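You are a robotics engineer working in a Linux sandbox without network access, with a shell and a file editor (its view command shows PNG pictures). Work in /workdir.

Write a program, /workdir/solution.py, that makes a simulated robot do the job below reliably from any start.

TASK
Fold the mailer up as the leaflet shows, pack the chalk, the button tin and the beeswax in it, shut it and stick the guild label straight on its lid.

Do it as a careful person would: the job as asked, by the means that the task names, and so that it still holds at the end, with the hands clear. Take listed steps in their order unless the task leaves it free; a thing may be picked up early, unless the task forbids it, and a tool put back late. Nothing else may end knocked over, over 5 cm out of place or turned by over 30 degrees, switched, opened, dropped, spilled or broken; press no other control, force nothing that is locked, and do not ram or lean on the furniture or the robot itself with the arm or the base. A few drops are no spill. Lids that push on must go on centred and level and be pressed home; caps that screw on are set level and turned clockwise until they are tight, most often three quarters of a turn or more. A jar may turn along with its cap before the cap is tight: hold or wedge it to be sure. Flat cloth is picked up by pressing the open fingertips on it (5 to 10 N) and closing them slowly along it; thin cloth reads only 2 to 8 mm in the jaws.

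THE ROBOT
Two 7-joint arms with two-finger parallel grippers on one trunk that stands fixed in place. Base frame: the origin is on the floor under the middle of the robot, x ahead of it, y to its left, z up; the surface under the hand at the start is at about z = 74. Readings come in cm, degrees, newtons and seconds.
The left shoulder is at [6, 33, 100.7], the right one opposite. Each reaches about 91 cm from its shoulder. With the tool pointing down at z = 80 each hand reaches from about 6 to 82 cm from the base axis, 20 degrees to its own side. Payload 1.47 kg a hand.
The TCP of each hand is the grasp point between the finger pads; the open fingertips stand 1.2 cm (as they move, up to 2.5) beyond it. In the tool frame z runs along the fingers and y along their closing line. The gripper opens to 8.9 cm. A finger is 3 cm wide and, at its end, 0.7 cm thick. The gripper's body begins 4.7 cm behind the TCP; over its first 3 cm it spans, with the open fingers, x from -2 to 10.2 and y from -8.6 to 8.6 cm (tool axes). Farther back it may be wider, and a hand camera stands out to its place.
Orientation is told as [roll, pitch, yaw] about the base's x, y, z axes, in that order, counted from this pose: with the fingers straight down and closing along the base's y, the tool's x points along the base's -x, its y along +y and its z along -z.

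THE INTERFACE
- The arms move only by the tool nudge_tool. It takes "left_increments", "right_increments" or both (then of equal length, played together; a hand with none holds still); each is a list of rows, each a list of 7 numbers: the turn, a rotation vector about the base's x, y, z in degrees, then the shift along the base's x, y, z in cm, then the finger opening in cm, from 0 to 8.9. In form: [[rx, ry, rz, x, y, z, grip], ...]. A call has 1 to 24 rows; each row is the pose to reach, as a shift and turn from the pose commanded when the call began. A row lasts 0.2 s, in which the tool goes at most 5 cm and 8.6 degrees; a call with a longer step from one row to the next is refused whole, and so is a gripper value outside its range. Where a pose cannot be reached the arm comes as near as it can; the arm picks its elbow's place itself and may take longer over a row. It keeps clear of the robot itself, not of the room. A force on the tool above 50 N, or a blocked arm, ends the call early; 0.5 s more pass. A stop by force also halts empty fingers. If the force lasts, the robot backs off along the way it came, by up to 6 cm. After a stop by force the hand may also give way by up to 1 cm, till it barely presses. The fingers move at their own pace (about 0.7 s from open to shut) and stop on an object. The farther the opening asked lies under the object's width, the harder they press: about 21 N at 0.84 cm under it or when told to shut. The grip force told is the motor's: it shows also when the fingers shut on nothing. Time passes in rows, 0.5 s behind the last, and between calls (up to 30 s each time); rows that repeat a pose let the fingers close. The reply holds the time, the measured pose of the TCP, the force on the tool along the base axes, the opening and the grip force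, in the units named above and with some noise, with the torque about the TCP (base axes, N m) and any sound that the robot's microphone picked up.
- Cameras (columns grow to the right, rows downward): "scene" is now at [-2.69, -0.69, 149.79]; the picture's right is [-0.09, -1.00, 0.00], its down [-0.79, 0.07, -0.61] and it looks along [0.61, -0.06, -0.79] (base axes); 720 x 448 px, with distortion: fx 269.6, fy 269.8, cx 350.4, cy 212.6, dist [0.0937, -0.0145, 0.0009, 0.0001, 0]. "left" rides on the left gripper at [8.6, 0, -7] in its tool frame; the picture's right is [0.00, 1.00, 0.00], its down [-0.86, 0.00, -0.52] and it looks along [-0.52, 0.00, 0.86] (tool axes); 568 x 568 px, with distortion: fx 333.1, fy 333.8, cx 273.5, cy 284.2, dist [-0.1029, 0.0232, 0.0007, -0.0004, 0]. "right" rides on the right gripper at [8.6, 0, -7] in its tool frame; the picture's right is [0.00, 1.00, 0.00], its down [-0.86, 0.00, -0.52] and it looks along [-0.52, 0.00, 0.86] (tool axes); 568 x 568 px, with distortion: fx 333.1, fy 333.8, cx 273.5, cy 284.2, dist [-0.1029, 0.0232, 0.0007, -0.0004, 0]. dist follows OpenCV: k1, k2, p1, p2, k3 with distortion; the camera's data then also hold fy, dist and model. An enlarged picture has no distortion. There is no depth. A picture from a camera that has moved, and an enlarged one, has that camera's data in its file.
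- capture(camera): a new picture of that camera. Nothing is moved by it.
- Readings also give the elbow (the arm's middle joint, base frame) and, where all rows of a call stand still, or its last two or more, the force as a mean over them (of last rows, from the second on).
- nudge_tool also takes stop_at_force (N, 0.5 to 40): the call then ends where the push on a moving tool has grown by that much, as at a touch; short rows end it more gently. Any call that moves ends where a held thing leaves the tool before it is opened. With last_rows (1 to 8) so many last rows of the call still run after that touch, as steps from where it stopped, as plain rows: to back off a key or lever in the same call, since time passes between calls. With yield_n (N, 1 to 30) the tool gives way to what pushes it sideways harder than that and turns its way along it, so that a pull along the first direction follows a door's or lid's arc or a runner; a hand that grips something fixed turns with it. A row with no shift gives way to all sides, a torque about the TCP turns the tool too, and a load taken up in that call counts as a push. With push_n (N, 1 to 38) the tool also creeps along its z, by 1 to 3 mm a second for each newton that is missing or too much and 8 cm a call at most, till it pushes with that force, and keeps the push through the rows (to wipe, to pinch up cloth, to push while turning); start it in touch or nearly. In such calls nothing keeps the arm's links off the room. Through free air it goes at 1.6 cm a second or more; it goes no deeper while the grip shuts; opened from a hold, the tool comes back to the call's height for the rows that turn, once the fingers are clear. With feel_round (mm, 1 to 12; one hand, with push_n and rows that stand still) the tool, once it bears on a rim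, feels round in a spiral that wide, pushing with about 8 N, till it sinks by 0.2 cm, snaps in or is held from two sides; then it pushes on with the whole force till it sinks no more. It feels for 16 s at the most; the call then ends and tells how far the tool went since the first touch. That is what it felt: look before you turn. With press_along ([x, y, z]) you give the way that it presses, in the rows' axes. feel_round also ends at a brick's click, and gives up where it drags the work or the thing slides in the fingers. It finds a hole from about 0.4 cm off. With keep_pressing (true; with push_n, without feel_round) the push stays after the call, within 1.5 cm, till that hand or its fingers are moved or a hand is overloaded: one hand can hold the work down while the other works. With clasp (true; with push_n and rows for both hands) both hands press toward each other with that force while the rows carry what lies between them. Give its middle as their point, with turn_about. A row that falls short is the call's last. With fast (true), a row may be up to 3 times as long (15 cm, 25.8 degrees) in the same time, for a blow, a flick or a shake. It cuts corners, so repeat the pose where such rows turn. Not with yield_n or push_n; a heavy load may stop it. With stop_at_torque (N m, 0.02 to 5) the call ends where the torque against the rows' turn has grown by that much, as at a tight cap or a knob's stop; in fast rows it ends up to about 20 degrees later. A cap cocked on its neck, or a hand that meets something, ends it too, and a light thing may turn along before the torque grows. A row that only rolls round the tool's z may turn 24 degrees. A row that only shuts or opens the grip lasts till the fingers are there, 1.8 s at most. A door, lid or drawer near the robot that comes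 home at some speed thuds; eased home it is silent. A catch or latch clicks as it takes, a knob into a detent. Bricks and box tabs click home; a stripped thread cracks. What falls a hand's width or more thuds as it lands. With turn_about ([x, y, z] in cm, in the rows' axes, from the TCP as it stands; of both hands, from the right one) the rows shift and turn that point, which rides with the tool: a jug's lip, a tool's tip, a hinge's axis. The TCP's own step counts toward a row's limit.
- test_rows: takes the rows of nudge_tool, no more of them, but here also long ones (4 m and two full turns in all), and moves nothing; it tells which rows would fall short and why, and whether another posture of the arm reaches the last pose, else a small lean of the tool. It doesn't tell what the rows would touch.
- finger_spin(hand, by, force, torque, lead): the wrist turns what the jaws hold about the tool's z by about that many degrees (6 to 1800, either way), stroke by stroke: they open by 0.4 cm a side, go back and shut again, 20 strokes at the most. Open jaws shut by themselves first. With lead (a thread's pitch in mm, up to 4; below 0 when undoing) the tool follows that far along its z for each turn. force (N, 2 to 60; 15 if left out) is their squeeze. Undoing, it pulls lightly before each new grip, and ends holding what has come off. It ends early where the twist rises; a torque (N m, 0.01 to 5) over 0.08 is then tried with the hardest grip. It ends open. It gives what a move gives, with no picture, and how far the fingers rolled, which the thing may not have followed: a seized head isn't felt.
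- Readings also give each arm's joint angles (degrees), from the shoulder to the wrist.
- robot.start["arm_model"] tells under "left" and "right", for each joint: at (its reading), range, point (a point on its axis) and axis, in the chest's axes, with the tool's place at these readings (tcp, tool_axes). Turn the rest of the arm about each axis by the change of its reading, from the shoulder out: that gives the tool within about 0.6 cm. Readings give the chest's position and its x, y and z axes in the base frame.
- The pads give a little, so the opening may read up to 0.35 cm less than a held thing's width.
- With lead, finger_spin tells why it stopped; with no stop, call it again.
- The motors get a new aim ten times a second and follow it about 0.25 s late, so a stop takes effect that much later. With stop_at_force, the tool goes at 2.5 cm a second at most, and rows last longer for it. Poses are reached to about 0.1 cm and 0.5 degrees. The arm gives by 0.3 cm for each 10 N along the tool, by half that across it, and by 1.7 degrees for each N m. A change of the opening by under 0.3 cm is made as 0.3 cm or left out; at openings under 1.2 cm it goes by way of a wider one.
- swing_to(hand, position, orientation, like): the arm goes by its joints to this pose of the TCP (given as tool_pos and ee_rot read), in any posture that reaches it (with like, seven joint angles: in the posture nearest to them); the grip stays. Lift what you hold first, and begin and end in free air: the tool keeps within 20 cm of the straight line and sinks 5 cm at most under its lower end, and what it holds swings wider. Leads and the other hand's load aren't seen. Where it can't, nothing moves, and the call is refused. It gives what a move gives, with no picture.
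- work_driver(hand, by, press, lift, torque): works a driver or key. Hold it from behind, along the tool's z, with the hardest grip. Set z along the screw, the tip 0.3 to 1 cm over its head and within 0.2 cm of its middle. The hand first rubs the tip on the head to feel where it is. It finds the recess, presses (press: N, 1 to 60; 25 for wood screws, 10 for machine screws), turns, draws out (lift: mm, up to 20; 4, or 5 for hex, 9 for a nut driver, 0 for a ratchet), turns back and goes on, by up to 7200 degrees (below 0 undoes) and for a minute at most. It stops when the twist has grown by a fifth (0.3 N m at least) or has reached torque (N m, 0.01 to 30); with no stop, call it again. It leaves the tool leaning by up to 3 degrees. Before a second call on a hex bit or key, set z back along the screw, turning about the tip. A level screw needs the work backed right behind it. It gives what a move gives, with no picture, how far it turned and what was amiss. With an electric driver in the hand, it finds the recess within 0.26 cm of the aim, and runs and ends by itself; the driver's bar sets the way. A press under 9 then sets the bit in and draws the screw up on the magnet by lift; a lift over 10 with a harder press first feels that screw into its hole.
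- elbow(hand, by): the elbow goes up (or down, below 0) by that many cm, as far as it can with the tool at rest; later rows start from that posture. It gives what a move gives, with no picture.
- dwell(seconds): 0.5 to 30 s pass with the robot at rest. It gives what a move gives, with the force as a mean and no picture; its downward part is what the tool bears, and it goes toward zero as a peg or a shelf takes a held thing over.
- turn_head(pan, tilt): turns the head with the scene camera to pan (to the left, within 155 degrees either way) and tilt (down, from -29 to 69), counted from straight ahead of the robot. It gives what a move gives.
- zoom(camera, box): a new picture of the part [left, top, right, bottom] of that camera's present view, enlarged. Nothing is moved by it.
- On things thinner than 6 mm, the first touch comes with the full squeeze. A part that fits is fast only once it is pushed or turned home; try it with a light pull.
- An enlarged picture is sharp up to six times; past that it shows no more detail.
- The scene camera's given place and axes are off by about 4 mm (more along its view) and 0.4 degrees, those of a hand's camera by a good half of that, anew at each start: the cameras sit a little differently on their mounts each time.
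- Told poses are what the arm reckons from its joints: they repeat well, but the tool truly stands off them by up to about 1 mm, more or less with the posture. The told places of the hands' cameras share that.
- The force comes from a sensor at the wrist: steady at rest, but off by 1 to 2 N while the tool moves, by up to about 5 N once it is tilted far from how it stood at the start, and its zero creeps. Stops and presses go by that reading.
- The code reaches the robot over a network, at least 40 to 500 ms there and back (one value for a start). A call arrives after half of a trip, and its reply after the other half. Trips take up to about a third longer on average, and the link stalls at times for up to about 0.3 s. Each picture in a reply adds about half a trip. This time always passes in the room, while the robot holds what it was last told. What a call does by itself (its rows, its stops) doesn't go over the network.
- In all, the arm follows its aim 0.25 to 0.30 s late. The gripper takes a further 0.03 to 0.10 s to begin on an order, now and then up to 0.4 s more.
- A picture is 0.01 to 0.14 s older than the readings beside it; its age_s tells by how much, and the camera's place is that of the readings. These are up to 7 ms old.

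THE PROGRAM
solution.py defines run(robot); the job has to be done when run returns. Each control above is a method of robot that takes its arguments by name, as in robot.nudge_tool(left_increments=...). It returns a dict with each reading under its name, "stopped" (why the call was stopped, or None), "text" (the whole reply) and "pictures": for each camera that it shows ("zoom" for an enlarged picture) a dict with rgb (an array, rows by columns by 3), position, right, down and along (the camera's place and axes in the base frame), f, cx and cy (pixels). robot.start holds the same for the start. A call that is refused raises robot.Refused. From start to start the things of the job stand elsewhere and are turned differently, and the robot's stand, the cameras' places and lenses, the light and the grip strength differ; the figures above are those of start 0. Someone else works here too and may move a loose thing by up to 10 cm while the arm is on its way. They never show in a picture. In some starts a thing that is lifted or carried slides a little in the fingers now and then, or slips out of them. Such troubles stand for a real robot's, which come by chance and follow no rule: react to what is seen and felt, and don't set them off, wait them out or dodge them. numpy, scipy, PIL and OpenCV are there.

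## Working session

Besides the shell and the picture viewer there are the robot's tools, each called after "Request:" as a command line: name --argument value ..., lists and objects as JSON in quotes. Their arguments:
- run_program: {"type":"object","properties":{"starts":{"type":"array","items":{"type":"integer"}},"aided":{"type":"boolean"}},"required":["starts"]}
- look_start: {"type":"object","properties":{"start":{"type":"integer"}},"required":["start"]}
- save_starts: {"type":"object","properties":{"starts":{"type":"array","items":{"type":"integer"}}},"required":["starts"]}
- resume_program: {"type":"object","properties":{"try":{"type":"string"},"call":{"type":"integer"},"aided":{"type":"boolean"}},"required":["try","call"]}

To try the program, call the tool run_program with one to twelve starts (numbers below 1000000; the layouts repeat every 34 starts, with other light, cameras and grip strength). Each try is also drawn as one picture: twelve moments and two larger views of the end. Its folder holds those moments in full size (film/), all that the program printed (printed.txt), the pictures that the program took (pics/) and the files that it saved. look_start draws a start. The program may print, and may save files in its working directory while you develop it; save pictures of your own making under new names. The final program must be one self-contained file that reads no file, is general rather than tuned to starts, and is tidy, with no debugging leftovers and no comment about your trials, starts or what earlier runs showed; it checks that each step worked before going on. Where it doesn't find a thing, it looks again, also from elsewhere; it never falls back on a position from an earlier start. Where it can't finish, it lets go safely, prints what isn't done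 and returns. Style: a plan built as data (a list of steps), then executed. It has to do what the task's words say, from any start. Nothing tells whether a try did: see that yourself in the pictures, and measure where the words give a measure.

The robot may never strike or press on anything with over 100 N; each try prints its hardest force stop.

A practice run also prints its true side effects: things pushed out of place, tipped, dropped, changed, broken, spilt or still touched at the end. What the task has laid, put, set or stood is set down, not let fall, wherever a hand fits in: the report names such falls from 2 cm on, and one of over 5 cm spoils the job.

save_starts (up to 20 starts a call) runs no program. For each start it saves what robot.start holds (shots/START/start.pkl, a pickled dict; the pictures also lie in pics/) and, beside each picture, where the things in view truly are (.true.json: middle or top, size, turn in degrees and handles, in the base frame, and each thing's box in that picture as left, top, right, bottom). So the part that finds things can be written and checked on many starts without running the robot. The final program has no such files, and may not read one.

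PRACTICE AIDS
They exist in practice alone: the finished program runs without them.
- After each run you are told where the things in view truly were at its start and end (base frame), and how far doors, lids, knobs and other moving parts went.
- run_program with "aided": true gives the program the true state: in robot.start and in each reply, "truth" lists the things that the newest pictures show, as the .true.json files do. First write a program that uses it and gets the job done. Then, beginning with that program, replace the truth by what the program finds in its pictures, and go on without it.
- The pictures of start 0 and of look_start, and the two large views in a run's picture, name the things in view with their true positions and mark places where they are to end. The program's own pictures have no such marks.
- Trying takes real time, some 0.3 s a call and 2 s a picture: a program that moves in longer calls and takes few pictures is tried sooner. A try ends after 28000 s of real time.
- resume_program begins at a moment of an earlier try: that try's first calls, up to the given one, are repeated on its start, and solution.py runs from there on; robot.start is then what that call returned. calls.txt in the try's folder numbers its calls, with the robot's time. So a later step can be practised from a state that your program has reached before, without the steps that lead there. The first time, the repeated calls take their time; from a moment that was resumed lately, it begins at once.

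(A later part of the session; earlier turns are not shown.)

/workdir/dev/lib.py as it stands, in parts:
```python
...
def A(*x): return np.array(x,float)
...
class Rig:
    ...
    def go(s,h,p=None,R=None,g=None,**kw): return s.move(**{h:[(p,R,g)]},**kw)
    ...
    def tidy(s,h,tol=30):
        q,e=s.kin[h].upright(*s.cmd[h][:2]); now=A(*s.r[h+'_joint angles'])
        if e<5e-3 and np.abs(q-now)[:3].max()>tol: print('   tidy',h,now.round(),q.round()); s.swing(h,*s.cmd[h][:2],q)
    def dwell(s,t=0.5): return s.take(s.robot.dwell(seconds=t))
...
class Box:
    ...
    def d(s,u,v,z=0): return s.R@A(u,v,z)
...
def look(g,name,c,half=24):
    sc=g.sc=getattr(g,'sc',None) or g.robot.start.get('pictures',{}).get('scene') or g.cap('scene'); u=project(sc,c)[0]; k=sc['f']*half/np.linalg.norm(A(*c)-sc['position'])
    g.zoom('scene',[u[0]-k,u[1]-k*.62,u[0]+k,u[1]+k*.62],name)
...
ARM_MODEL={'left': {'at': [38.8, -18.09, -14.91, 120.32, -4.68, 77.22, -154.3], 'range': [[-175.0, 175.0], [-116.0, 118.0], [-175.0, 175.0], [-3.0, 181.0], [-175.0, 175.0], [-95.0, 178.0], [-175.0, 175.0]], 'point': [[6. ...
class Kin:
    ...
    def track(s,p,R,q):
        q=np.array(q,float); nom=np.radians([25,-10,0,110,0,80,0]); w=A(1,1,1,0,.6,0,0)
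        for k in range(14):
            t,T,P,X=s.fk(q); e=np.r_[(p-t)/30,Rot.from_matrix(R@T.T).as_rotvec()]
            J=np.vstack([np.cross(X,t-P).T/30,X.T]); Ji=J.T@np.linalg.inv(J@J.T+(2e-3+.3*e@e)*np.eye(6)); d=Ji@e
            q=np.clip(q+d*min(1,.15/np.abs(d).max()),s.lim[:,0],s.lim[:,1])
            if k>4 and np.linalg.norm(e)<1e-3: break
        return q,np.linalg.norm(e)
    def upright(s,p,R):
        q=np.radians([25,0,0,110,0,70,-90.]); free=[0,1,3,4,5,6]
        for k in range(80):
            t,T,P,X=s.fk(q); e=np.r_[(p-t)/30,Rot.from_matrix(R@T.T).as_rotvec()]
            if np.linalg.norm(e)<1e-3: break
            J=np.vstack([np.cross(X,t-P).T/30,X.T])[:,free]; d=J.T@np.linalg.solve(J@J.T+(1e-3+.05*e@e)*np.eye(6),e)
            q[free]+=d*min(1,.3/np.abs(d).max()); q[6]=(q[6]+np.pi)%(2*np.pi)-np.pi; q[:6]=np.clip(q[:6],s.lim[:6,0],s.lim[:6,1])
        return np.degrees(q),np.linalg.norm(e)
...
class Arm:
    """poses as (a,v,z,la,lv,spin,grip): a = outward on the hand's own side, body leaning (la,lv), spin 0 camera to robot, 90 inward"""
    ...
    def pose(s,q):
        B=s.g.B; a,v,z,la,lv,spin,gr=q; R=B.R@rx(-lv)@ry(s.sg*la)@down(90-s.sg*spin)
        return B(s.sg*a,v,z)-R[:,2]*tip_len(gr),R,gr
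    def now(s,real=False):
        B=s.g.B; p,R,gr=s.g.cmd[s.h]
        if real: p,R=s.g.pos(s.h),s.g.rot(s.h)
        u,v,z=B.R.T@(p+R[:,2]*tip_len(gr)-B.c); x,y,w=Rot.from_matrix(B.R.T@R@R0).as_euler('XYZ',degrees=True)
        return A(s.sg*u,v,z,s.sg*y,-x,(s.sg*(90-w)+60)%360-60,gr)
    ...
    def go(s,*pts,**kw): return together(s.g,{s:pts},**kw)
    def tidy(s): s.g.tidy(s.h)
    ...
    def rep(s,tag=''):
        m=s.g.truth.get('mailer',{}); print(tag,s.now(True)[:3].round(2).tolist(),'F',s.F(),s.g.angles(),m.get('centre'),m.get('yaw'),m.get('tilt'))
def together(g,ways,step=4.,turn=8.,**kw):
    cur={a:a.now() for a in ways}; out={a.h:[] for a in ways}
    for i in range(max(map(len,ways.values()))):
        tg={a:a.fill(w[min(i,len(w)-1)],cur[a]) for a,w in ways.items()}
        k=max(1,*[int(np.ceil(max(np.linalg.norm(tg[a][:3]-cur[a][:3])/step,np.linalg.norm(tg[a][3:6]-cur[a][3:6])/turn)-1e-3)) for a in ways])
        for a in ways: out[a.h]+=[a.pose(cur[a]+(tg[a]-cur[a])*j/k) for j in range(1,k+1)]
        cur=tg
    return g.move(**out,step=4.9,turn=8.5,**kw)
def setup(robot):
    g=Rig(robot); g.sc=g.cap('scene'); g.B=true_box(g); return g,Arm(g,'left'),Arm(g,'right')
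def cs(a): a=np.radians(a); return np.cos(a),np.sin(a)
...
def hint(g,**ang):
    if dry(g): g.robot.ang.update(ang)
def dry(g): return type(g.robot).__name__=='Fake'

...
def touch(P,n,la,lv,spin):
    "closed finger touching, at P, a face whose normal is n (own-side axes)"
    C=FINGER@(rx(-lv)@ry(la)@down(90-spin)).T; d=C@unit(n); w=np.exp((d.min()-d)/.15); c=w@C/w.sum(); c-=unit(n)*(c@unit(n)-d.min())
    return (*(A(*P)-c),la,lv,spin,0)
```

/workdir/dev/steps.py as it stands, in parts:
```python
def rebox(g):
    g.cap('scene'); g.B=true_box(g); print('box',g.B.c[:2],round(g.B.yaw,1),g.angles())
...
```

```bash
cd /workdir; cat dev/e11.py; echo ----; cat dev/e13.py; echo ----; cat dev/e14.py; cat dev/mk dev/dry dev/pr dev/sheet
```

```text
def run(robot):
    g,L,R=setup(robot); k=variant(2)
    if not dry(g):
        g.B=Box((52.87,1.6),-90.4)
        w=[(18,7.5,14,0,0,0,0)]; together(g,{L:w,R:w}); L.tidy(); R.tidy(); w=[(18,7.5,.5),(18,7.5,0)]; together(g,{L:w,R:w})
        w=[(18,-.3,0),(18,.2,0),(18,.2,12)]; together(g,{L:w,R:w},step=1.2); rebox(g)
    together(g,{R:[(7,2,8,0,35,0,4),(-3,1.4,1)],L:[(12,-13,10,0,-7,90,0),(8,-13,8)]})
    R.press(26); fold_front(g,L,(143,158)[k]); L.go((22,-8,14)); rebox(g); R.unpress()
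    together(g,{R:[(4,2,12,10,10,30),(10,-4,13,30,-10,90,4.5)],L:[(20,2,14,20,0,90,0),(14,8.2,10,35,0)]}); R.tidy(); L.tidy()
    pinch_front(g,R); L.go((5,8.2,1.6,40)); set_back(g,L,R); release_front(g,R); rebox(g)
    together(g,{R:[(14.8,-1.5,10,45,0,90,4),(14.8,-1.5,1.8)],L:[(18,18,16,0,0,90,8.9),(8,24,14)]})
    R.press(22); fold_back(g,L,(152,160)[k]); L.go((18,11,25)); rebox(g); look(g,'a',g.B(0,0,4),22); L.tidy(); R.unpress()
    together(g,{R:[(14,-3,12,30,-10,90,4.5)],L:[(22,0,18,30,0,90,0)]}); R.tidy(); pinch_front(g,R); R.go(on_front(90,dz=-.1)); hint(g,fw=90); rebox(g)
    ear(g,L,-1); ear(g,L,1); rebox(g); look(g,'b',g.B(0,0,4),22)
    L.go((24,0,10,45,0,90,0)); L.tidy(); fold_side(g,L,R); L.go((20,0,14)); rebox(g); look(g,'c',g.B(0,0,4),22)
----
def side(g,W,Hd):
    W.go((22,0,14,30,0,90,0)); W.tidy(); rebox(g); ear(g,W,-1); ear(g,W,1)
    W.go((24,0,10,45,0,90,0)); fold_side(g,W,Hd); W.go((18,-2,14)); rebox(g); look(g,W.h+'c',g.B(0,0,4),20)
def run(robot):
    g,L,R=setup(robot)
    if dry(g): hint(g,fw=80,bw=80); together(g,{R:[(14.8,-1.5,10,45,0,90,4),(14.8,-1.5,1.8)],L:[(2,11,25,0,0,90,0)]}); L.tidy(); R.tidy()
    pinch_lid(g,L); R.unpress(); side(g,R,L)
    release_lid(g,L); together(g,{L:[(22,5,24,30,0,90,0)],R:[(20,0,22,20,0,60,4),(14,8,26,35,10,90,7)]}); R.tidy(); rebox(g)
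    pinch_lid(g,R,84); side(g,L,R); release_lid(g,R); R.go((20,8,26)); rebox(g); look(g,'d',g.B(0,0,4),20)
----
def run(robot):
    g,L,R=setup(robot); g.B=Box((45.8,1.3),-88.9)
    if dry(g): hint(g,fw=80,bw=90); together(g,{R:[(8.9,-1.6,10.7,0,0,0,0)],L:[on_lid(91)]}); L.tidy(); R.tidy()
    roll_side(g,R); look(g,'c',g.B(0,0,4),16)
#!/bin/bash
cd /workdir; cat dev/lib.py "$@" > solution.py; python3 -m py_compile solution.py && echo ok
#!/usr/bin/env python3
"dry [x y yaw] : kinematic dry run of solution.py; prints clearances per call"
import sys,pickle,os; sys.path.insert(0,'/workdir/dev'); sys.path.insert(0,'/workdir')
from geo import *
import geo
st=pickle.load(open('/workdir/shots/2/start.pkl','rb'))
class Fake:
    class Refused(Exception): pass
    dry=True
    def __init__(s,c,yaw):
        s.B=Box(c,yaw); s.k={h:Kin(ARM_MODEL[h],A(0,0,100.71)) for h in H}; s.q={h:np.radians(st[h+'_joint angles']) for h in H}
        s.p={h:[A(*st[h+'_tool_pos']),rpy(st[h+'_ee_rot']),8.87] for h in H}; s.t=0; s.n=0; s.ang={}; s.start=s.reply(); s.start['arm_model']=ARM_MODEL; s.tag=''
    def reply(s,**k):
        r=dict(clock=round(s.t,1),stopped=None,text='',pictures={c:st['pictures']['scene' if c=='zoom' else c] for c in ('scene','left','right','zoom')}); r['chest position']=[0,0,100.71]
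        for h in H: r.update({h+'_tool_pos':list(s.p[h][0]),h+'_ee_rot':list(to_rpy(s.p[h][1])),h+'_width':s.p[h][2],h+'_ft_force':[0,0,0],h+'_grasp_force':0,h+'_wrist_torque':[0,0,0],h+'_joint angles':list(np.degrees(s.q[h]).round())})
        r['truth']=[dict(name='mailer',centre=list(s.B.c),yaw=s.B.yaw,tilt=0)]; return r
    def check(s,w,hs):
        bs={h:world(*s.p[h]) for h in H}; cl={h:cloud(bs[h]) for h in H}
        def low(k,v): w[k]=min(w.get(k,v),v)
        low('hh',min(dist(bs['left'],*cl['right']),dist(bs['right'],*cl['left'])))
        X,N=panels(s.B,s.ang)
        for h in hs:
            m=~np.isin(cl[h][1],('pad','back')); i=cl[h][0][m,2].argmin(); low(h[0]+'table',(round(float(cl[h][0][m][i,2]-74),1),str(cl[h][1][m][i])))
            low(h[0]+'card',dist(bs[h],X,N,('pad','back')))
    def nudge_tool(s,**k):
        hs=[h for h in H if h+'_increments' in k]; p0={h:list(s.p[h]) for h in hs}; w={}; n=len(k[hs[0]+'_increments']); assert n<=24
        for i in range(n):
            for h in hs:
                r=k[h+'_increments'][i]; p=p0[h][0]+r[3:6]; R=Rot.from_rotvec(r[:3],degrees=True).as_matrix()@p0[h][1]
                assert np.linalg.norm(p-s.p[h][0])<=5.001
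                s.p[h]=[p,R,r[6]]; q,e=s.k[h].track(p,R,s.q[h]); mg=np.degrees(np.minimum(q-s.k[h].lim[:,0],s.k[h].lim[:,1]-q)); j=np.degrees(np.abs(q-s.q[h]).max()); s.q[h]=q
                if e>6e-3: w[h[0]+'REACH']=(round(float(e*30),1),)
                if mg.min()<4: w[h[0]+'JOINT']=(int(mg.argmin()+1),round(mg.min()))
                if j>40: w[h[0]+'JUMP']=(round(j),)
            if i%2==0 or i==n-1: s.check(w,hs)
        s.t+=n*.2+.7; s.n+=1
        w={a:b for a,b in w.items() if a.upper()[1:]==a[1:] or b[0]<(2 if a=='hh' else 1)}
        if w: print(f'    #{s.n} t={s.t:.0f}',*[f'{a}{b}' for a,b in w.items()])
        return s.reply()
    def swing_to(s,hand,position,orientation,like=None):
        s.p[hand][:2]=[A(*position),rpy(orientation)]; s.q[hand]=s.k[hand].ik(*s.p[hand][:2],np.radians(like) if like else s.q[hand])[0]; s.t+=4; s.n+=1; return s.reply()
    def dwell(s,seconds): s.t+=seconds+.5; s.n+=1; return s.reply()
    def capture(s,**k): s.t+=.5; s.n+=1; return s.reply()
    zoom=turn_head=capture
    def draw(s): draw(s.B,s.ang,[s.p[h] for h in H])
a=[float(x) for x in sys.argv[1:]] or [48.5,1.6,-90]
os.makedirs('/tmp/dry',exist_ok=True); os.chdir('/tmp/dry')
import solution
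f=Fake(a[:2],a[2]); solution.Arm.rep=lambda s,tag='':print(tag) if tag!='' else None; solution.run(f); print('time',round(f.t),'calls',f.n)
#!/bin/bash
cd /workdir; d=$(ls -d runs/${1}* | tail -1); grep -v '^ *$' $d/printed.txt | cut -c1-${2:-260}
#!/usr/bin/env python3
import sys,glob,os; sys.path.insert(0,'/workdir/dev')
from util import *
a=sys.argv[1:]
d=sorted(glob.glob('/workdir/runs/*'))[-1]
if os.path.isdir('/workdir/runs/'+a[0]): d='/workdir/runs/'+a.pop(0)
elif a[0].isdigit() and len(a[0])==3: d=glob.glob('/workdir/runs/'+a.pop(0)+'_*')[0]
cols,w=int(a[0]),int(a[1]); names=[]
for p in a[2:]: names+=sorted(glob.glob(d+'/'+p+'.png'))
sheet(names,'/tmp/s.png',cols,w); print(d,len(names))
```

```bash
cd /workdir; ls runs/041_start36; dev/sheet 041 1 900 c; cat runs/041_start36/calls.txt | tail -20
```

```text
c.json
c.png
calls.txt
film
film.png
joints.txt
pics
printed.txt
solution.py
/workdir/runs/041_start36 1
101 202.6 s capture
102 204.1 s nudge_tool
103 205.3 s nudge_tool
104 206.9 s nudge_tool
105 212.0 s nudge_tool
106 212.1 s capture
107 214.3 s nudge_tool
108 217.0 s nudge_tool
109 219.8 s nudge_tool
110 221.4 s nudge_tool
111 222.6 s nudge_tool
112 223.7 s nudge_tool
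113 224.7 s nudge_tool
114 225.8 s nudge_tool
115 226.8 s nudge_tool
116 228.5 s nudge_tool
117 229.9 s nudge_tool
118 231.7 s nudge_tool
119 231.8 s capture
120 232.0 s zoom
```

View /tmp/s.png

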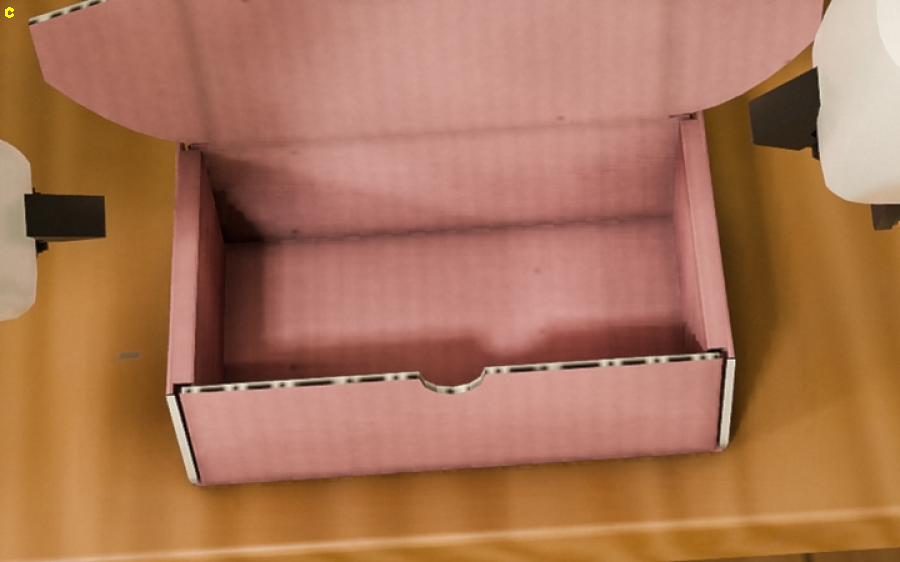

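View /workdir/runs/041_start36/film.png

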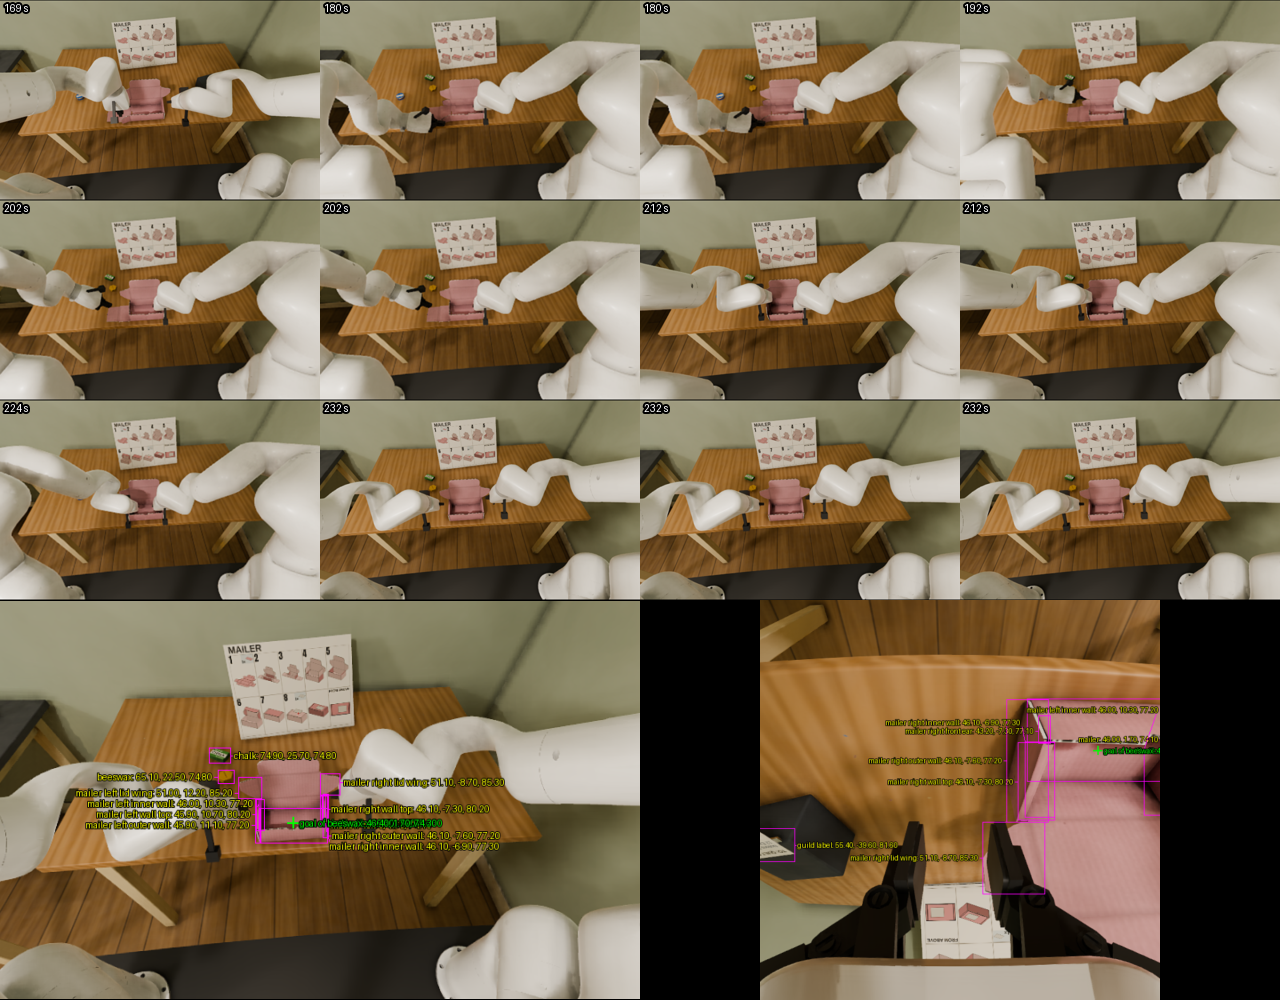

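```bash
cd /workdir; cat dev/geo.py; cat >> dev/steps.py <<'EOF'
def on_rim(G=0,dz=0,out=0): return (8.99,-1.6-.57*out,4.6+.82*out+dz,0,-35,0,G)
def hold_rim(g,Hd):
    Hd.go(on_rim(3,6),on_rim(3)); Hd.go(on_rim()); Hd.go(on_rim(dz=-.3)); Hd.rep('rim held'); print(g.r[Hd.h+'_width'])
def free_rim(g,Hd):
    Hd.go(on_rim(),on_rim(3),on_rim(3)); Hd.go(on_rim(3,0,7))
def on_tuck(th,G=0,out=0,la=50):
    c,s=cs(th); C,S=cs(la); r=2.4+out*C
    return (4.5+out*S,5.15-r*s,16.2+r*c,la,-th,90,G)
def tuck(g,W,top=110):
    W.go(on_tuck(0,5,8)); W.tidy(); W.go(on_tuck(0,5)); W.go(on_tuck(0,.35),on_tuck(0,.35)); W.rep('forked')
    for th in (30,60,85,top):
        n=int(-W.now()[4]+.5); hint(g,tuck=th); W.go(*[on_tuck(t,.35) for t in np.linspace(n,th,6)[1:]]); W.rep(f'tuck {th}'); print(g.r[W.h+'_joint angles'])
    g.dwell(2); hint(g,tuck=58); W.go(*[on_tuck(t,.35) for t in np.linspace(top,58,8)[1:]],on_tuck(58,3),on_tuck(58,3),on_tuck(58,3,7)); W.rep('tuck done')
def wing(g,W,G=1.5,z=11.4,la=65):
    n=W.h[0]+'lw'
    def at(e,r,back=0): c,s=cs(e); q=touch((8.2+r*c+(.14+back)*s,5.15-r*s+(.14+back)*c,z),(s,c,0),la,0,90); return (q[0],q[1],z,*q[3:])
    def jaws(a,vf,vr): return (a+1.6*cs(la)[0],(vf+vr)/2,z,la,0,90,vr-vf)
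    W.go((17,5,z+3,la,0,90,0),(17,8,z+2),at(0,4.5,1.5))
    hint(g,**{n:60}); W.go(at(0,4.5),at(15,4.5),at(30,4.4),at(45,4.2),at(60,4),step=1.2); W.rep('wing 60')
    W.go(jaws(10.3,2.3,5.8),jaws(10.3,2.3,5.8),jaws(8.3,2,5.8),step=1); W.rep('wing 90')
    hint(g,**{n:135}); W.go(jaws(6.5,2.3,5.6),jaws(5,2.4,5.4),step=1); W.rep('wing 135')
    hint(g,**{n:160}); W.go(jaws(5,3.1,5.3),jaws(5,5.3-G,5.3),jaws(5,5.3-G,5.3)); W.rep('wing over'); g.dwell(2); W.rep('')
    hint(g,**{n:88}); W.go(jaws(5,2.4,5.7),jaws(5,2.4,5.7),jaws(8,2,5.8),jaws(14,2,5.8),step=1.5); W.rep('wing done')
def vee(ph,th,d1,d2,a=3):
    c,s=cs(ph); e=A(-c,s); nl=A(s,c); C=A(5.15,6.24)+9.96*e; c,s=cs(th); t=e*c-nl*s; nt=nl*c+e*s
    P1=C-d1*e+.14*nl; P2=C+d2*t+.14*nt; m=(P1+P2)/2; d=P1-P2
    return (a,m[0],m[1],0,-np.degrees(np.arctan2(d[1],d[0])),90,np.linalg.norm(d))
def on_top(ph,d1=3,G=5,a=3,dz=0):
    c,s=cs(ph); r=9.96-d1
    return (a,5.15-r*c+.14*s-G/2,6.24+r*s+.14*c+dz,0,0,90,G)
def shut(g,W):
    W.go((3,3.6,23,0,0,90,4.6)); W.tidy(); W.go((3,3.9,19.5,0,0,90,4)); hint(g,tuck=90); W.go((3,3.5,16.3,0,0,90,4.4),step=1); W.rep('tuck 90')
    hint(g,tuck=112); W.go(vee(90,112,1.7,4.3),step=1); W.rep('tuck 112')
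    def v(ph): return vee(ph,*[np.interp(ph,[27,60,90],y) for y in ([120,116,112],[3.3,3.2,1.7],[3,3.8,4.3])])
    for ph in ((82,75,67),(60,52,45),(38,32,26)):
        hint(g,lid=90-ph[-1]); W.go(*map(v,ph),step=1); W.rep(f'lid {ph[-1]}')
    look(g,'in',g.B(0,0,4),16)
    W.go(on_top(25,3.3),step=1); W.rep('top'); W.go(on_top(15),on_top(8),step=.7); W.rep('8'); W.go(on_top(3),on_top(0),step=.4); W.rep('0')
    W.go(on_top(0,dz=-.3),step=.2); W.rep('pressed'); g.dwell(2); W.go(on_top(0,dz=2),on_top(0,dz=9),step=1); W.rep('let go')
EOF
cat > dev/e17.py <<'EOF'
def run(robot):
    g,L,R=setup(robot)
    if dry(g): hint(g,fw=90,bw=90,row=90,rwt=90,riw=90,rfe=90,rbe=90,low=90,lwt=90,liw=90,lfe=90,lbe=90); together(g,{L:[(16,-4,14,0,-33,0,3.5)],R:[(16,-4,14,0,-20,0,3.5)]})
    together(g,{L:[(18,0,24,30,0,60,5)],R:[on_rim(3,0,7)]}); R.tidy(); hold_rim(g,R); rebox(g)
    tuck(g,L); L.go((18,2,20,60,0,90,0)); L.tidy(); rebox(g); wing(g,L)
    L.go((18,-3,15,20,-20,30,3),on_rim(3,0,7)); L.tidy(); hold_rim(g,L); free_rim(g,R); R.go((18,-3,15,20,-20,30,3),(19,3,15,65,0,90,0)); R.tidy(); rebox(g); wing(g,R)
    look(g,'w',g.B(0,0,6),20); free_rim(g,L); together(g,{L:[(20,-8,14)],R:[(16,3,24,20,0,90,4.6)]}); rebox(g); shut(g,R)
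    R.go((18,0,20)); rebox(g); look(g,'shut',g.B(0,0,4),16); g.dwell(20); rebox(g)
EOF
dev/mk dev/steps.py dev/e17.py; dev/dry 46 1.7 -90
```

```text
import sys; sys.path.insert(0,'/workdir/dev')
from lib import *
def hand_boxes(g):
    "(name, centre, half, R) in the tool frame"
    t=tip_len(g); I=np.eye(3); out=[]
    for s in (-1,1):
        out+=[('pad',A(0,s*(g/2+.325),t-2),A(1.6,.325,2),I),('back',A(0,s*(g/2+.96),t-3),A(.8,.31,2.15),I)]
        a=A(0,s*(g/2+1.3),t-4.7); b=A(0,s*2.0,-7.7)
        def link(a,b,w,hx): 
            z=unit(b-a); return ('link',(a+b)/2,A(hx,w,np.linalg.norm(b-a)/2+w*.6),np.column_stack([[1,0,0],np.cross(z,[1,0,0]),z]))
        c=A(0,s*(g/2+4.3),t-6.3)
        out+=[link(a,b,.55,1.6),link(a,c,.7,.9),link(c,A(0,s*3.5,-9.2),.7,.9)]
    out+=[('palm',A(0,0,-7.2),A(2.6,4.6,2.5),I),('body',A(0,0,-12),A(3.6,3.9,3),I),('cam',A(9.6,0,-8.7),A(2.1,2.1,1.4),ry(-31)),
          ('stalk',A(6.3,0,-11.5),A(3.6,1.5,.6),ry(-25)),('bbox',A(-4.7,0,-11.5),A(1.3,2,2.5),I),('wrist',A(0,0,-22),A(3.9,3.9,7),I)]
    return out
CUBE=np.array([[x,y,z] for x in np.linspace(-1,1,5) for y in np.linspace(-1,1,5) for z in np.linspace(-1,1,5) if max(abs(x),abs(y),abs(z))==1])
def world(p,R,g): return [(n,p+R@c,h,R@Q) for n,c,h,Q in hand_boxes(g)]
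def cloud(bs): return np.vstack([(CUBE*h)@Q.T+c for n,c,h,Q in bs]),np.repeat([b[0] for b in bs],len(CUBE))
def dist(bs,X,names=None,skip=()):
    best=(99,'','')
    for n,c,h,Q in bs:
        if n in skip: continue
        d=np.abs((X-c)@Q)-h; d=np.linalg.norm(np.maximum(d,0),axis=1)+np.minimum(d.max(1),0); i=d.argmin()
        if d[i]<best[0]: best=(round(float(d[i]),1),n,str(names[i]) if names is not None else '')
    return best
def poly_pts(P,d=.35):
    P=np.array(P,float); lo,hi=P.min(0),P.max(0); G=np.array([[x,y] for x in np.arange(lo[0],hi[0],.7) for y in np.arange(lo[1],hi[1],.7)])
    G=G[[cv2.pointPolygonTest(P.astype(np.float32),tuple(map(float,q)),False)>=0 for q in G]]
    E=[a+(b-a)*t for a,b in zip(P,np.roll(P,-1,0)) for t in np.arange(0,1,d/max(np.linalg.norm(b-a),d))]
    return np.vstack([G,E])
PAN={'fw':(None,(0,-5.15),(-1,0),[(-9,-5.15),(9,-5.15),(9,-11.25),(-9,-11.25)]),'bw':(None,(0,5.15),(1,0),[(-9.1,5.15),(9.1,5.15),(9.1,11.3),(-9.1,11.3)]),
 'lid':('bw',(0,11.3),(1,0),[(-8.3,11.3),(8.3,11.3),(8.3,21.3),(-8.3,21.3)]),'tuck':('lid',(0,21.3),(1,0),[(-7.8,21.3),(7.8,21.3),(7.8,25.3),(6.3,26.8),(-6.3,26.8),(-7.8,25.3)])}
for n,s in (('l',-1),('r',1)):
    m=lambda P:[(s*u,v) for u,v in P]; ax=(0,-s)
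    PAN[n+'fe']=('fw',(s*8.9,0),ax,m([(8.9,-5.5),(13.5,-5.5),(13.9,-5.9),(13.9,-9.55),(11.4,-11),(8.9,-11.1)]))
    PAN[n+'be']=('bw',(s*9.1,0),ax,m([(9.1,5.5),(13.5,5.5),(13.9,5.9),(13.9,9.55),(11.4,11),(9.1,11.1)]))
    PAN[n+'ow']=(None,(s*9.3,0),ax,m([(9.3,-5.3),(15.45,-5.3),(15.45,5.3),(9.3,5.3)]))
    PAN[n+'wt']=(n+'ow',(s*15.45,0),ax,m([(15.45,-5.1),(16.1,-5.1),(16.1,5.1),(15.45,5.1)]))
    PAN[n+'iw']=(n+'wt',(s*16.1,0),ax,m([(16.1,-5),(22.1,-4.65),(22.1,-.95),(22.4,-.95),(22.4,.95),(22.1,.95),(22.1,4.65),(16.1,5)]))
    PAN[n+'lw']=('lid',(s*8.3,0),ax,m([(8.3,11.5),(10.5,12),(12.3,13.4),(13.5,15.8),(13.5,18.9),(8.4,20.5)]))
PTS={k:poly_pts(v[3]) for k,v in PAN.items()}
def fold(k,X,ang):
    while k:
        par,o,ax,_=PAN[k]; o=A(*o,.14); X=(X-o)@rv([*ax,0],ang.get(k,0)).T+o; k=par
    return X
def panels(B,ang):
    X=[fold(k,np.c_[P,np.full(len(P),.14)],ang) for k,P in PTS.items()]
    return np.vstack(X)@B.R.T+B.c,np.repeat(list(PTS),[len(x) for x in X])
def draw(B,ang,hands,name='/tmp/s.png',sc=9):
    X,_=panels(B,ang); sets=[(X,(200,150,255))]+[(cloud(world(*h))[0],c) for h,c in zip(hands,((255,200,0),(0,255,0)))]
    ims=[]
    for i,j,o in ((0,1,25),(0,2,4),(1,2,4)):
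        im=np.zeros((50*sc,54*sc,3),np.uint8)
        for P,c in sets:
            Q=(P-B.c)@B.R
            for x,y in zip((Q[:,i]+27)*sc,(50-o-Q[:,j])*sc): cv2.circle(im,(int(x),int(y)),1,c,-1)
        ims.append(im)
    cv2.imwrite(name,np.hstack(ims))
ok
   tidy right [-79.  16. 123. 151. -79.  37. -71.] [ 42.  -9.   0. 152. -69.  24. -76.]
    #7 t=12 rcard(0.7, 'link', 'fw')
rim held
0.0
box [46.   1.7] -90.0 
   tidy left [ 98. -34. -84. 127.  21.  47. -92.] [   3.    0.    0.  123.   56.   67. -115.]
forked
    #13 t=23 lcard(0.6, 'link', 'tuck')
tuck 30
[np.float64(11.0), np.float64(-5.0), np.float64(8.0), np.float64(141.0), np.float64(92.0), np.float64(39.0), np.float64(-161.0)]
    #14 t=24 lJOINT(7, 0) lcard(0.6, 'link', 'tuck') lREACH(16.6,)
tuck 60
[np.float64(-6.0), np.float64(-11.0), np.float64(26.0), np.float64(150.0), np.float64(122.0), np.float64(42.0), np.float64(-175.0)]
    #15 t=26 lREACH(11.3,) lJOINT(5, 0) lcard(0.5, 'link', 'tuck')
tuck 85
[np.float64(-59.0), np.float64(-85.0), np.float64(106.0), np.float64(163.0), np.float64(175.0), np.float64(90.0), np.float64(-175.0)]
    #16 t=28 lREACH(23.6,) lJOINT(5, 0) lcard(0.5, 'link', 'tuck')
tuck 110
[np.float64(-50.0), np.float64(-98.0), np.float64(111.0), np.float64(163.0), np.float64(175.0), np.float64(79.0), np.float64(-175.0)]
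    #18 t=33 lREACH(7.5,) lJOINT(5, 0) lcard(0.5, 'link', 'tuck')
tuck done
   tidy left [-120.  -79.   75.  128.  107.  149. -140.] [ -12.    3.    0.  130.   60.   78. -133.]
box [46.   1.7] -90.0 
wing 60
wing 90
wing 135
wing over
    #28 t=53 lcard(0.5, 'link', 'llw')
wing done
    #29 t=59 lJOINT(7, 1)
   tidy left [ -22.  -32.   75.  163.   24.    5. -148.] [ 37. -13.   0. 157. -71.  21. -79.]
    #33 t=66 lcard(0.7, 'link', 'fw')
rim held
0.0
   tidy right [  97.  -51. -100.  134.   22.   43. -112.] [  -9.   13.    0.  129.   67.   76. -141.]
box [46.   1.7] -90.0 
wing 60
wing 90
wing 135
wing over
    #45 t=91 rcard(0.5, 'link', 'rlw')
wing done
box [46.   1.7] -90.0 
tuck 90
tuck 112
lid 67
lid 45
lid 26
top
8
0
    #62 t=112 rcard(0.8, 'link', 'lid')
pressed
let go
box [46.   1.7] -90.0 
box [46.   1.7] -90.0 
time 141 calls 69
```

```bash
cd /workdir; cat > /tmp/k.py <<'EOF'
import sys; sys.path.insert(0,'/workdir/dev')
from lib import *
class G: pass
g=G(); g.B=Box((46,1.7),-90)
for h in ('left','right'):
  W=Arm(g,h); k=Kin(ARM_MODEL[h],A(0,0,100.71))
  for spin in (90,270):
    for la in (40,50,60,70):
        def on_tuck(th): c,s=cs(th); return (4.5,5.15-2.4*s,16.2+2.4*c,la,-th,spin,0)
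        q=np.radians(k.upright(*W.pose(on_tuck(0))[:2])[0]); out=[]
        for th in range(0,126,5):
            p,R,_=W.pose(on_tuck(th)); q,e=k.track(p,R,q)
            if th in(0,60,90,120): out.append(f"{np.degrees(q).round().astype(int).tolist()}{'' if e<5e-3 else 'X'}")
        print(h,spin,la,*out)
EOF
python3 /tmp/k.py
```

```text
left 90 40 [16, 5, 0, 123, 51, 52, -106] [-35, -28, 64, 153, 138, 41, -175]X [-45, -93, 109, 162, 175, 66, -175]X [-20, -116, 125, 153, 175, 36, -175]X
left 90 50 [12, 6, 0, 125, 63, 57, -118] [-3, -11, 24, 150, 122, 42, -175]X [-58, -87, 108, 163, 175, 89, -175]X [-42, -110, 115, 160, 175, 68, -175]X
left 90 60 [8, 9, 0, 126, 73, 64, -128] [7, -4, 6, 148, 112, 54, -175]X [-17, -20, 31, 156, 119, 57, -175]X [-63, -97, 109, 161, 175, 99, -175]X
left 90 70 [5, 13, 0, 126, 80, 72, -137] [10, 4, -3, 143, 103, 67, -175]X [12, -2, -4, 144, 103, 63, -175]X [4, -18, 8, 148, 99, 51, -175]X
left 270 40 [16, 5, 0, 123, 51, 52, 74] [19, -8, 9, 150, 149, 32, -49] [16, 6, 8, 161, 163, 77, -87] [16, 38, 0, 151, 150, 120, -115]
left 270 50 [12, 6, 0, 125, 63, 57, 62] [16, -5, 5, 151, 132, 45, -39] [13, 8, 2, 157, 144, 78, -82] [11, 34, -3, 149, 135, 112, -115]
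left 270 60 [8, 9, 0, 126, 73, 64, 52] [10, 0, 2, 149, 118, 58, -35] [8, 12, 0, 152, 127, 80, -77] [6, 31, -3, 144, 122, 103, -112]
left 270 70 [-1, 41, 0, 102, -103, -75, -142] [2, 33, -4, 123, -85, -72, -175]X [36, 45, -43, 115, -66, -92, -175]X [68, 118, -88, 122, 62, -95, -175]X
right 90 40 [21, 6, 0, 121, 52, 50, -104] [-20, -18, 53, 147, 137, 29, -175]X [-42, -98, 109, 157, 175, 59, -175]X [-18, -116, 124, 148, 175, 31, -173]X
right 90 50 [17, 7, 0, 123, 65, 54, -116] [5, -8, 21, 146, 126, 37, -175]X [-53, -89, 107, 159, 175, 81, -175]X [-35, -116, 117, 155, 175, 56, -175]X
right 90 60 [13, 10, 0, 125, 75, 61, -127] [15, -2, 4, 145, 116, 50, -175]X [-3, -13, 22, 150, 118, 50, -175]X [-55, -103, 109, 158, 175, 87, -175]X
right 90 70 [9, 14, 0, 125, 83, 69, -136] [19, 6, -6, 141, 108, 64, -175]X [24, 1, -12, 141, 106, 60, -175]X [22, -11, -4, 140, 96, 45, -175]X
right 270 40 [21, 6, 0, 121, 52, 50, 76] [23, -5, 9, 146, 157, 30, -54] [22, 8, 9, 157, 170, 75, -89] [23, 38, 1, 149, 158, 119, -114]
right 270 50 [17, 8, 0, 123, 65, 54, 64] [21, -3, 5, 148, 138, 42, -42] [19, 10, 3, 155, 151, 76, -83] [18, 34, -2, 147, 142, 111, -114]
right 270 60 [5, 37, 0, 99, -109, -66, -131] [53, 38, -50, 133, -57, -84, -175]X [84, 118, -85, 137, 35, -95, -157]X [81, 118, -79, 126, 58, -95, -175]X
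right 270 70 [3, 41, 0, 102, -100, -72, -141] [54, 55, -55, 125, -50, -95, -175]X [74, 118, -91, 128, 41, -95, -154]X [72, 118, -88, 121, 58, -95, -175]X
```

```bash
cd /workdir; python3 - <<'EOF'
import re
s=open('dev/steps.py').read()
s=s.replace("16.2+r*c,la,-th,90,G)","16.2+r*c,la,-th,270,G)").replace("def on_tuck(th,G=0,out=0,la=50)","def on_tuck(th,G=0,out=0,la=55)").replace("print(g.r[W.h+'_joint angles'])\n    g.dwell(2); hint(g,tuck=58)","print(np.round(g.r[W.h+'_joint angles']))\n    g.dwell(2); hint(g,tuck=58)")
open('dev/steps.py','w').write(s)
s=open('dev/e17.py').read()
s=s.replace("L:[(18,0,24,30,0,60,5)],R:[on_rim(3,0,7)]}); R.tidy();","L:[(22,0,24,0,0,90,5)],R:[on_rim(3,0,7)]}); R.tidy(); L.tidy(); L.go((22,3,26,0,0,270));")
s=s.replace("tuck(g,L); L.go((18,2,20,60,0,90,0));","tuck(g,L); L.go((24,0,24,30,0,270,0),(24,0,24,30,0,90,0),(18,2,20,60,0,90,0));")
open('dev/e17.py','w').write(s)
EOF
dev/mk dev/steps.py dev/e17.py; dev/dry 46 1.7 -90 | head -40
```

```text
ok
   tidy right [-78.  16. 123. 151. -79.  37. -71.] [ 42.  -9.   0. 152. -69.  24. -76.]
   tidy left [ 56. -16. -38. 124. -11.  69. -68.] [ 13. -12.   0. 124.  -0.  68. -77.]
    #9 t=22 rcard(0.7, 'link', 'fw')
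rim held
0.0
box [46.   1.7] -90.0 
forked
    #14 t=28 lcard(0.5, 'link', 'tuck')
tuck 30
[  5.  -3.  10. 141.  93.  46.  15.]
    #15 t=30 lcard(0.4, 'link', 'tuck')
tuck 60
[  5.  -3.  11. 150. 124.  52. -37.]
    #16 t=32 lcard(0.4, 'link', 'tuck')
tuck 85
[  3.   7.   9. 155. 135.  73. -74.]
    #17 t=33 lcard(0.4, 'link', 'tuck')
tuck 110
[   2.   25.    5.  151.  130.   97. -105.]
    #19 t=39 lcard(0.5, 'link', 'tuck')
tuck done
box [46.   1.7] -90.0 
wing 60
wing 90
wing 135
wing over
    #29 t=61 lcard(0.5, 'link', 'llw')
wing done
    #30 t=66 lJOINT(7, 4)
   tidy left [ -21.  -30.   71.  163.   13.    5. -139.] [ 37. -13.   0. 157. -71.  21. -79.]
    #34 t=74 lcard(0.7, 'link', 'fw')
rim held
0.0
   tidy right [  97.  -51. -100.  134.   22.   43. -112.] [  -9.   13.    0.  129.   67.   76. -141.]
box [46.   1.7] -90.0 
wing 60
wing 90
wing 135
wing over
    #46 t=99 rcard(0.5, 'link', 'rlw')
```

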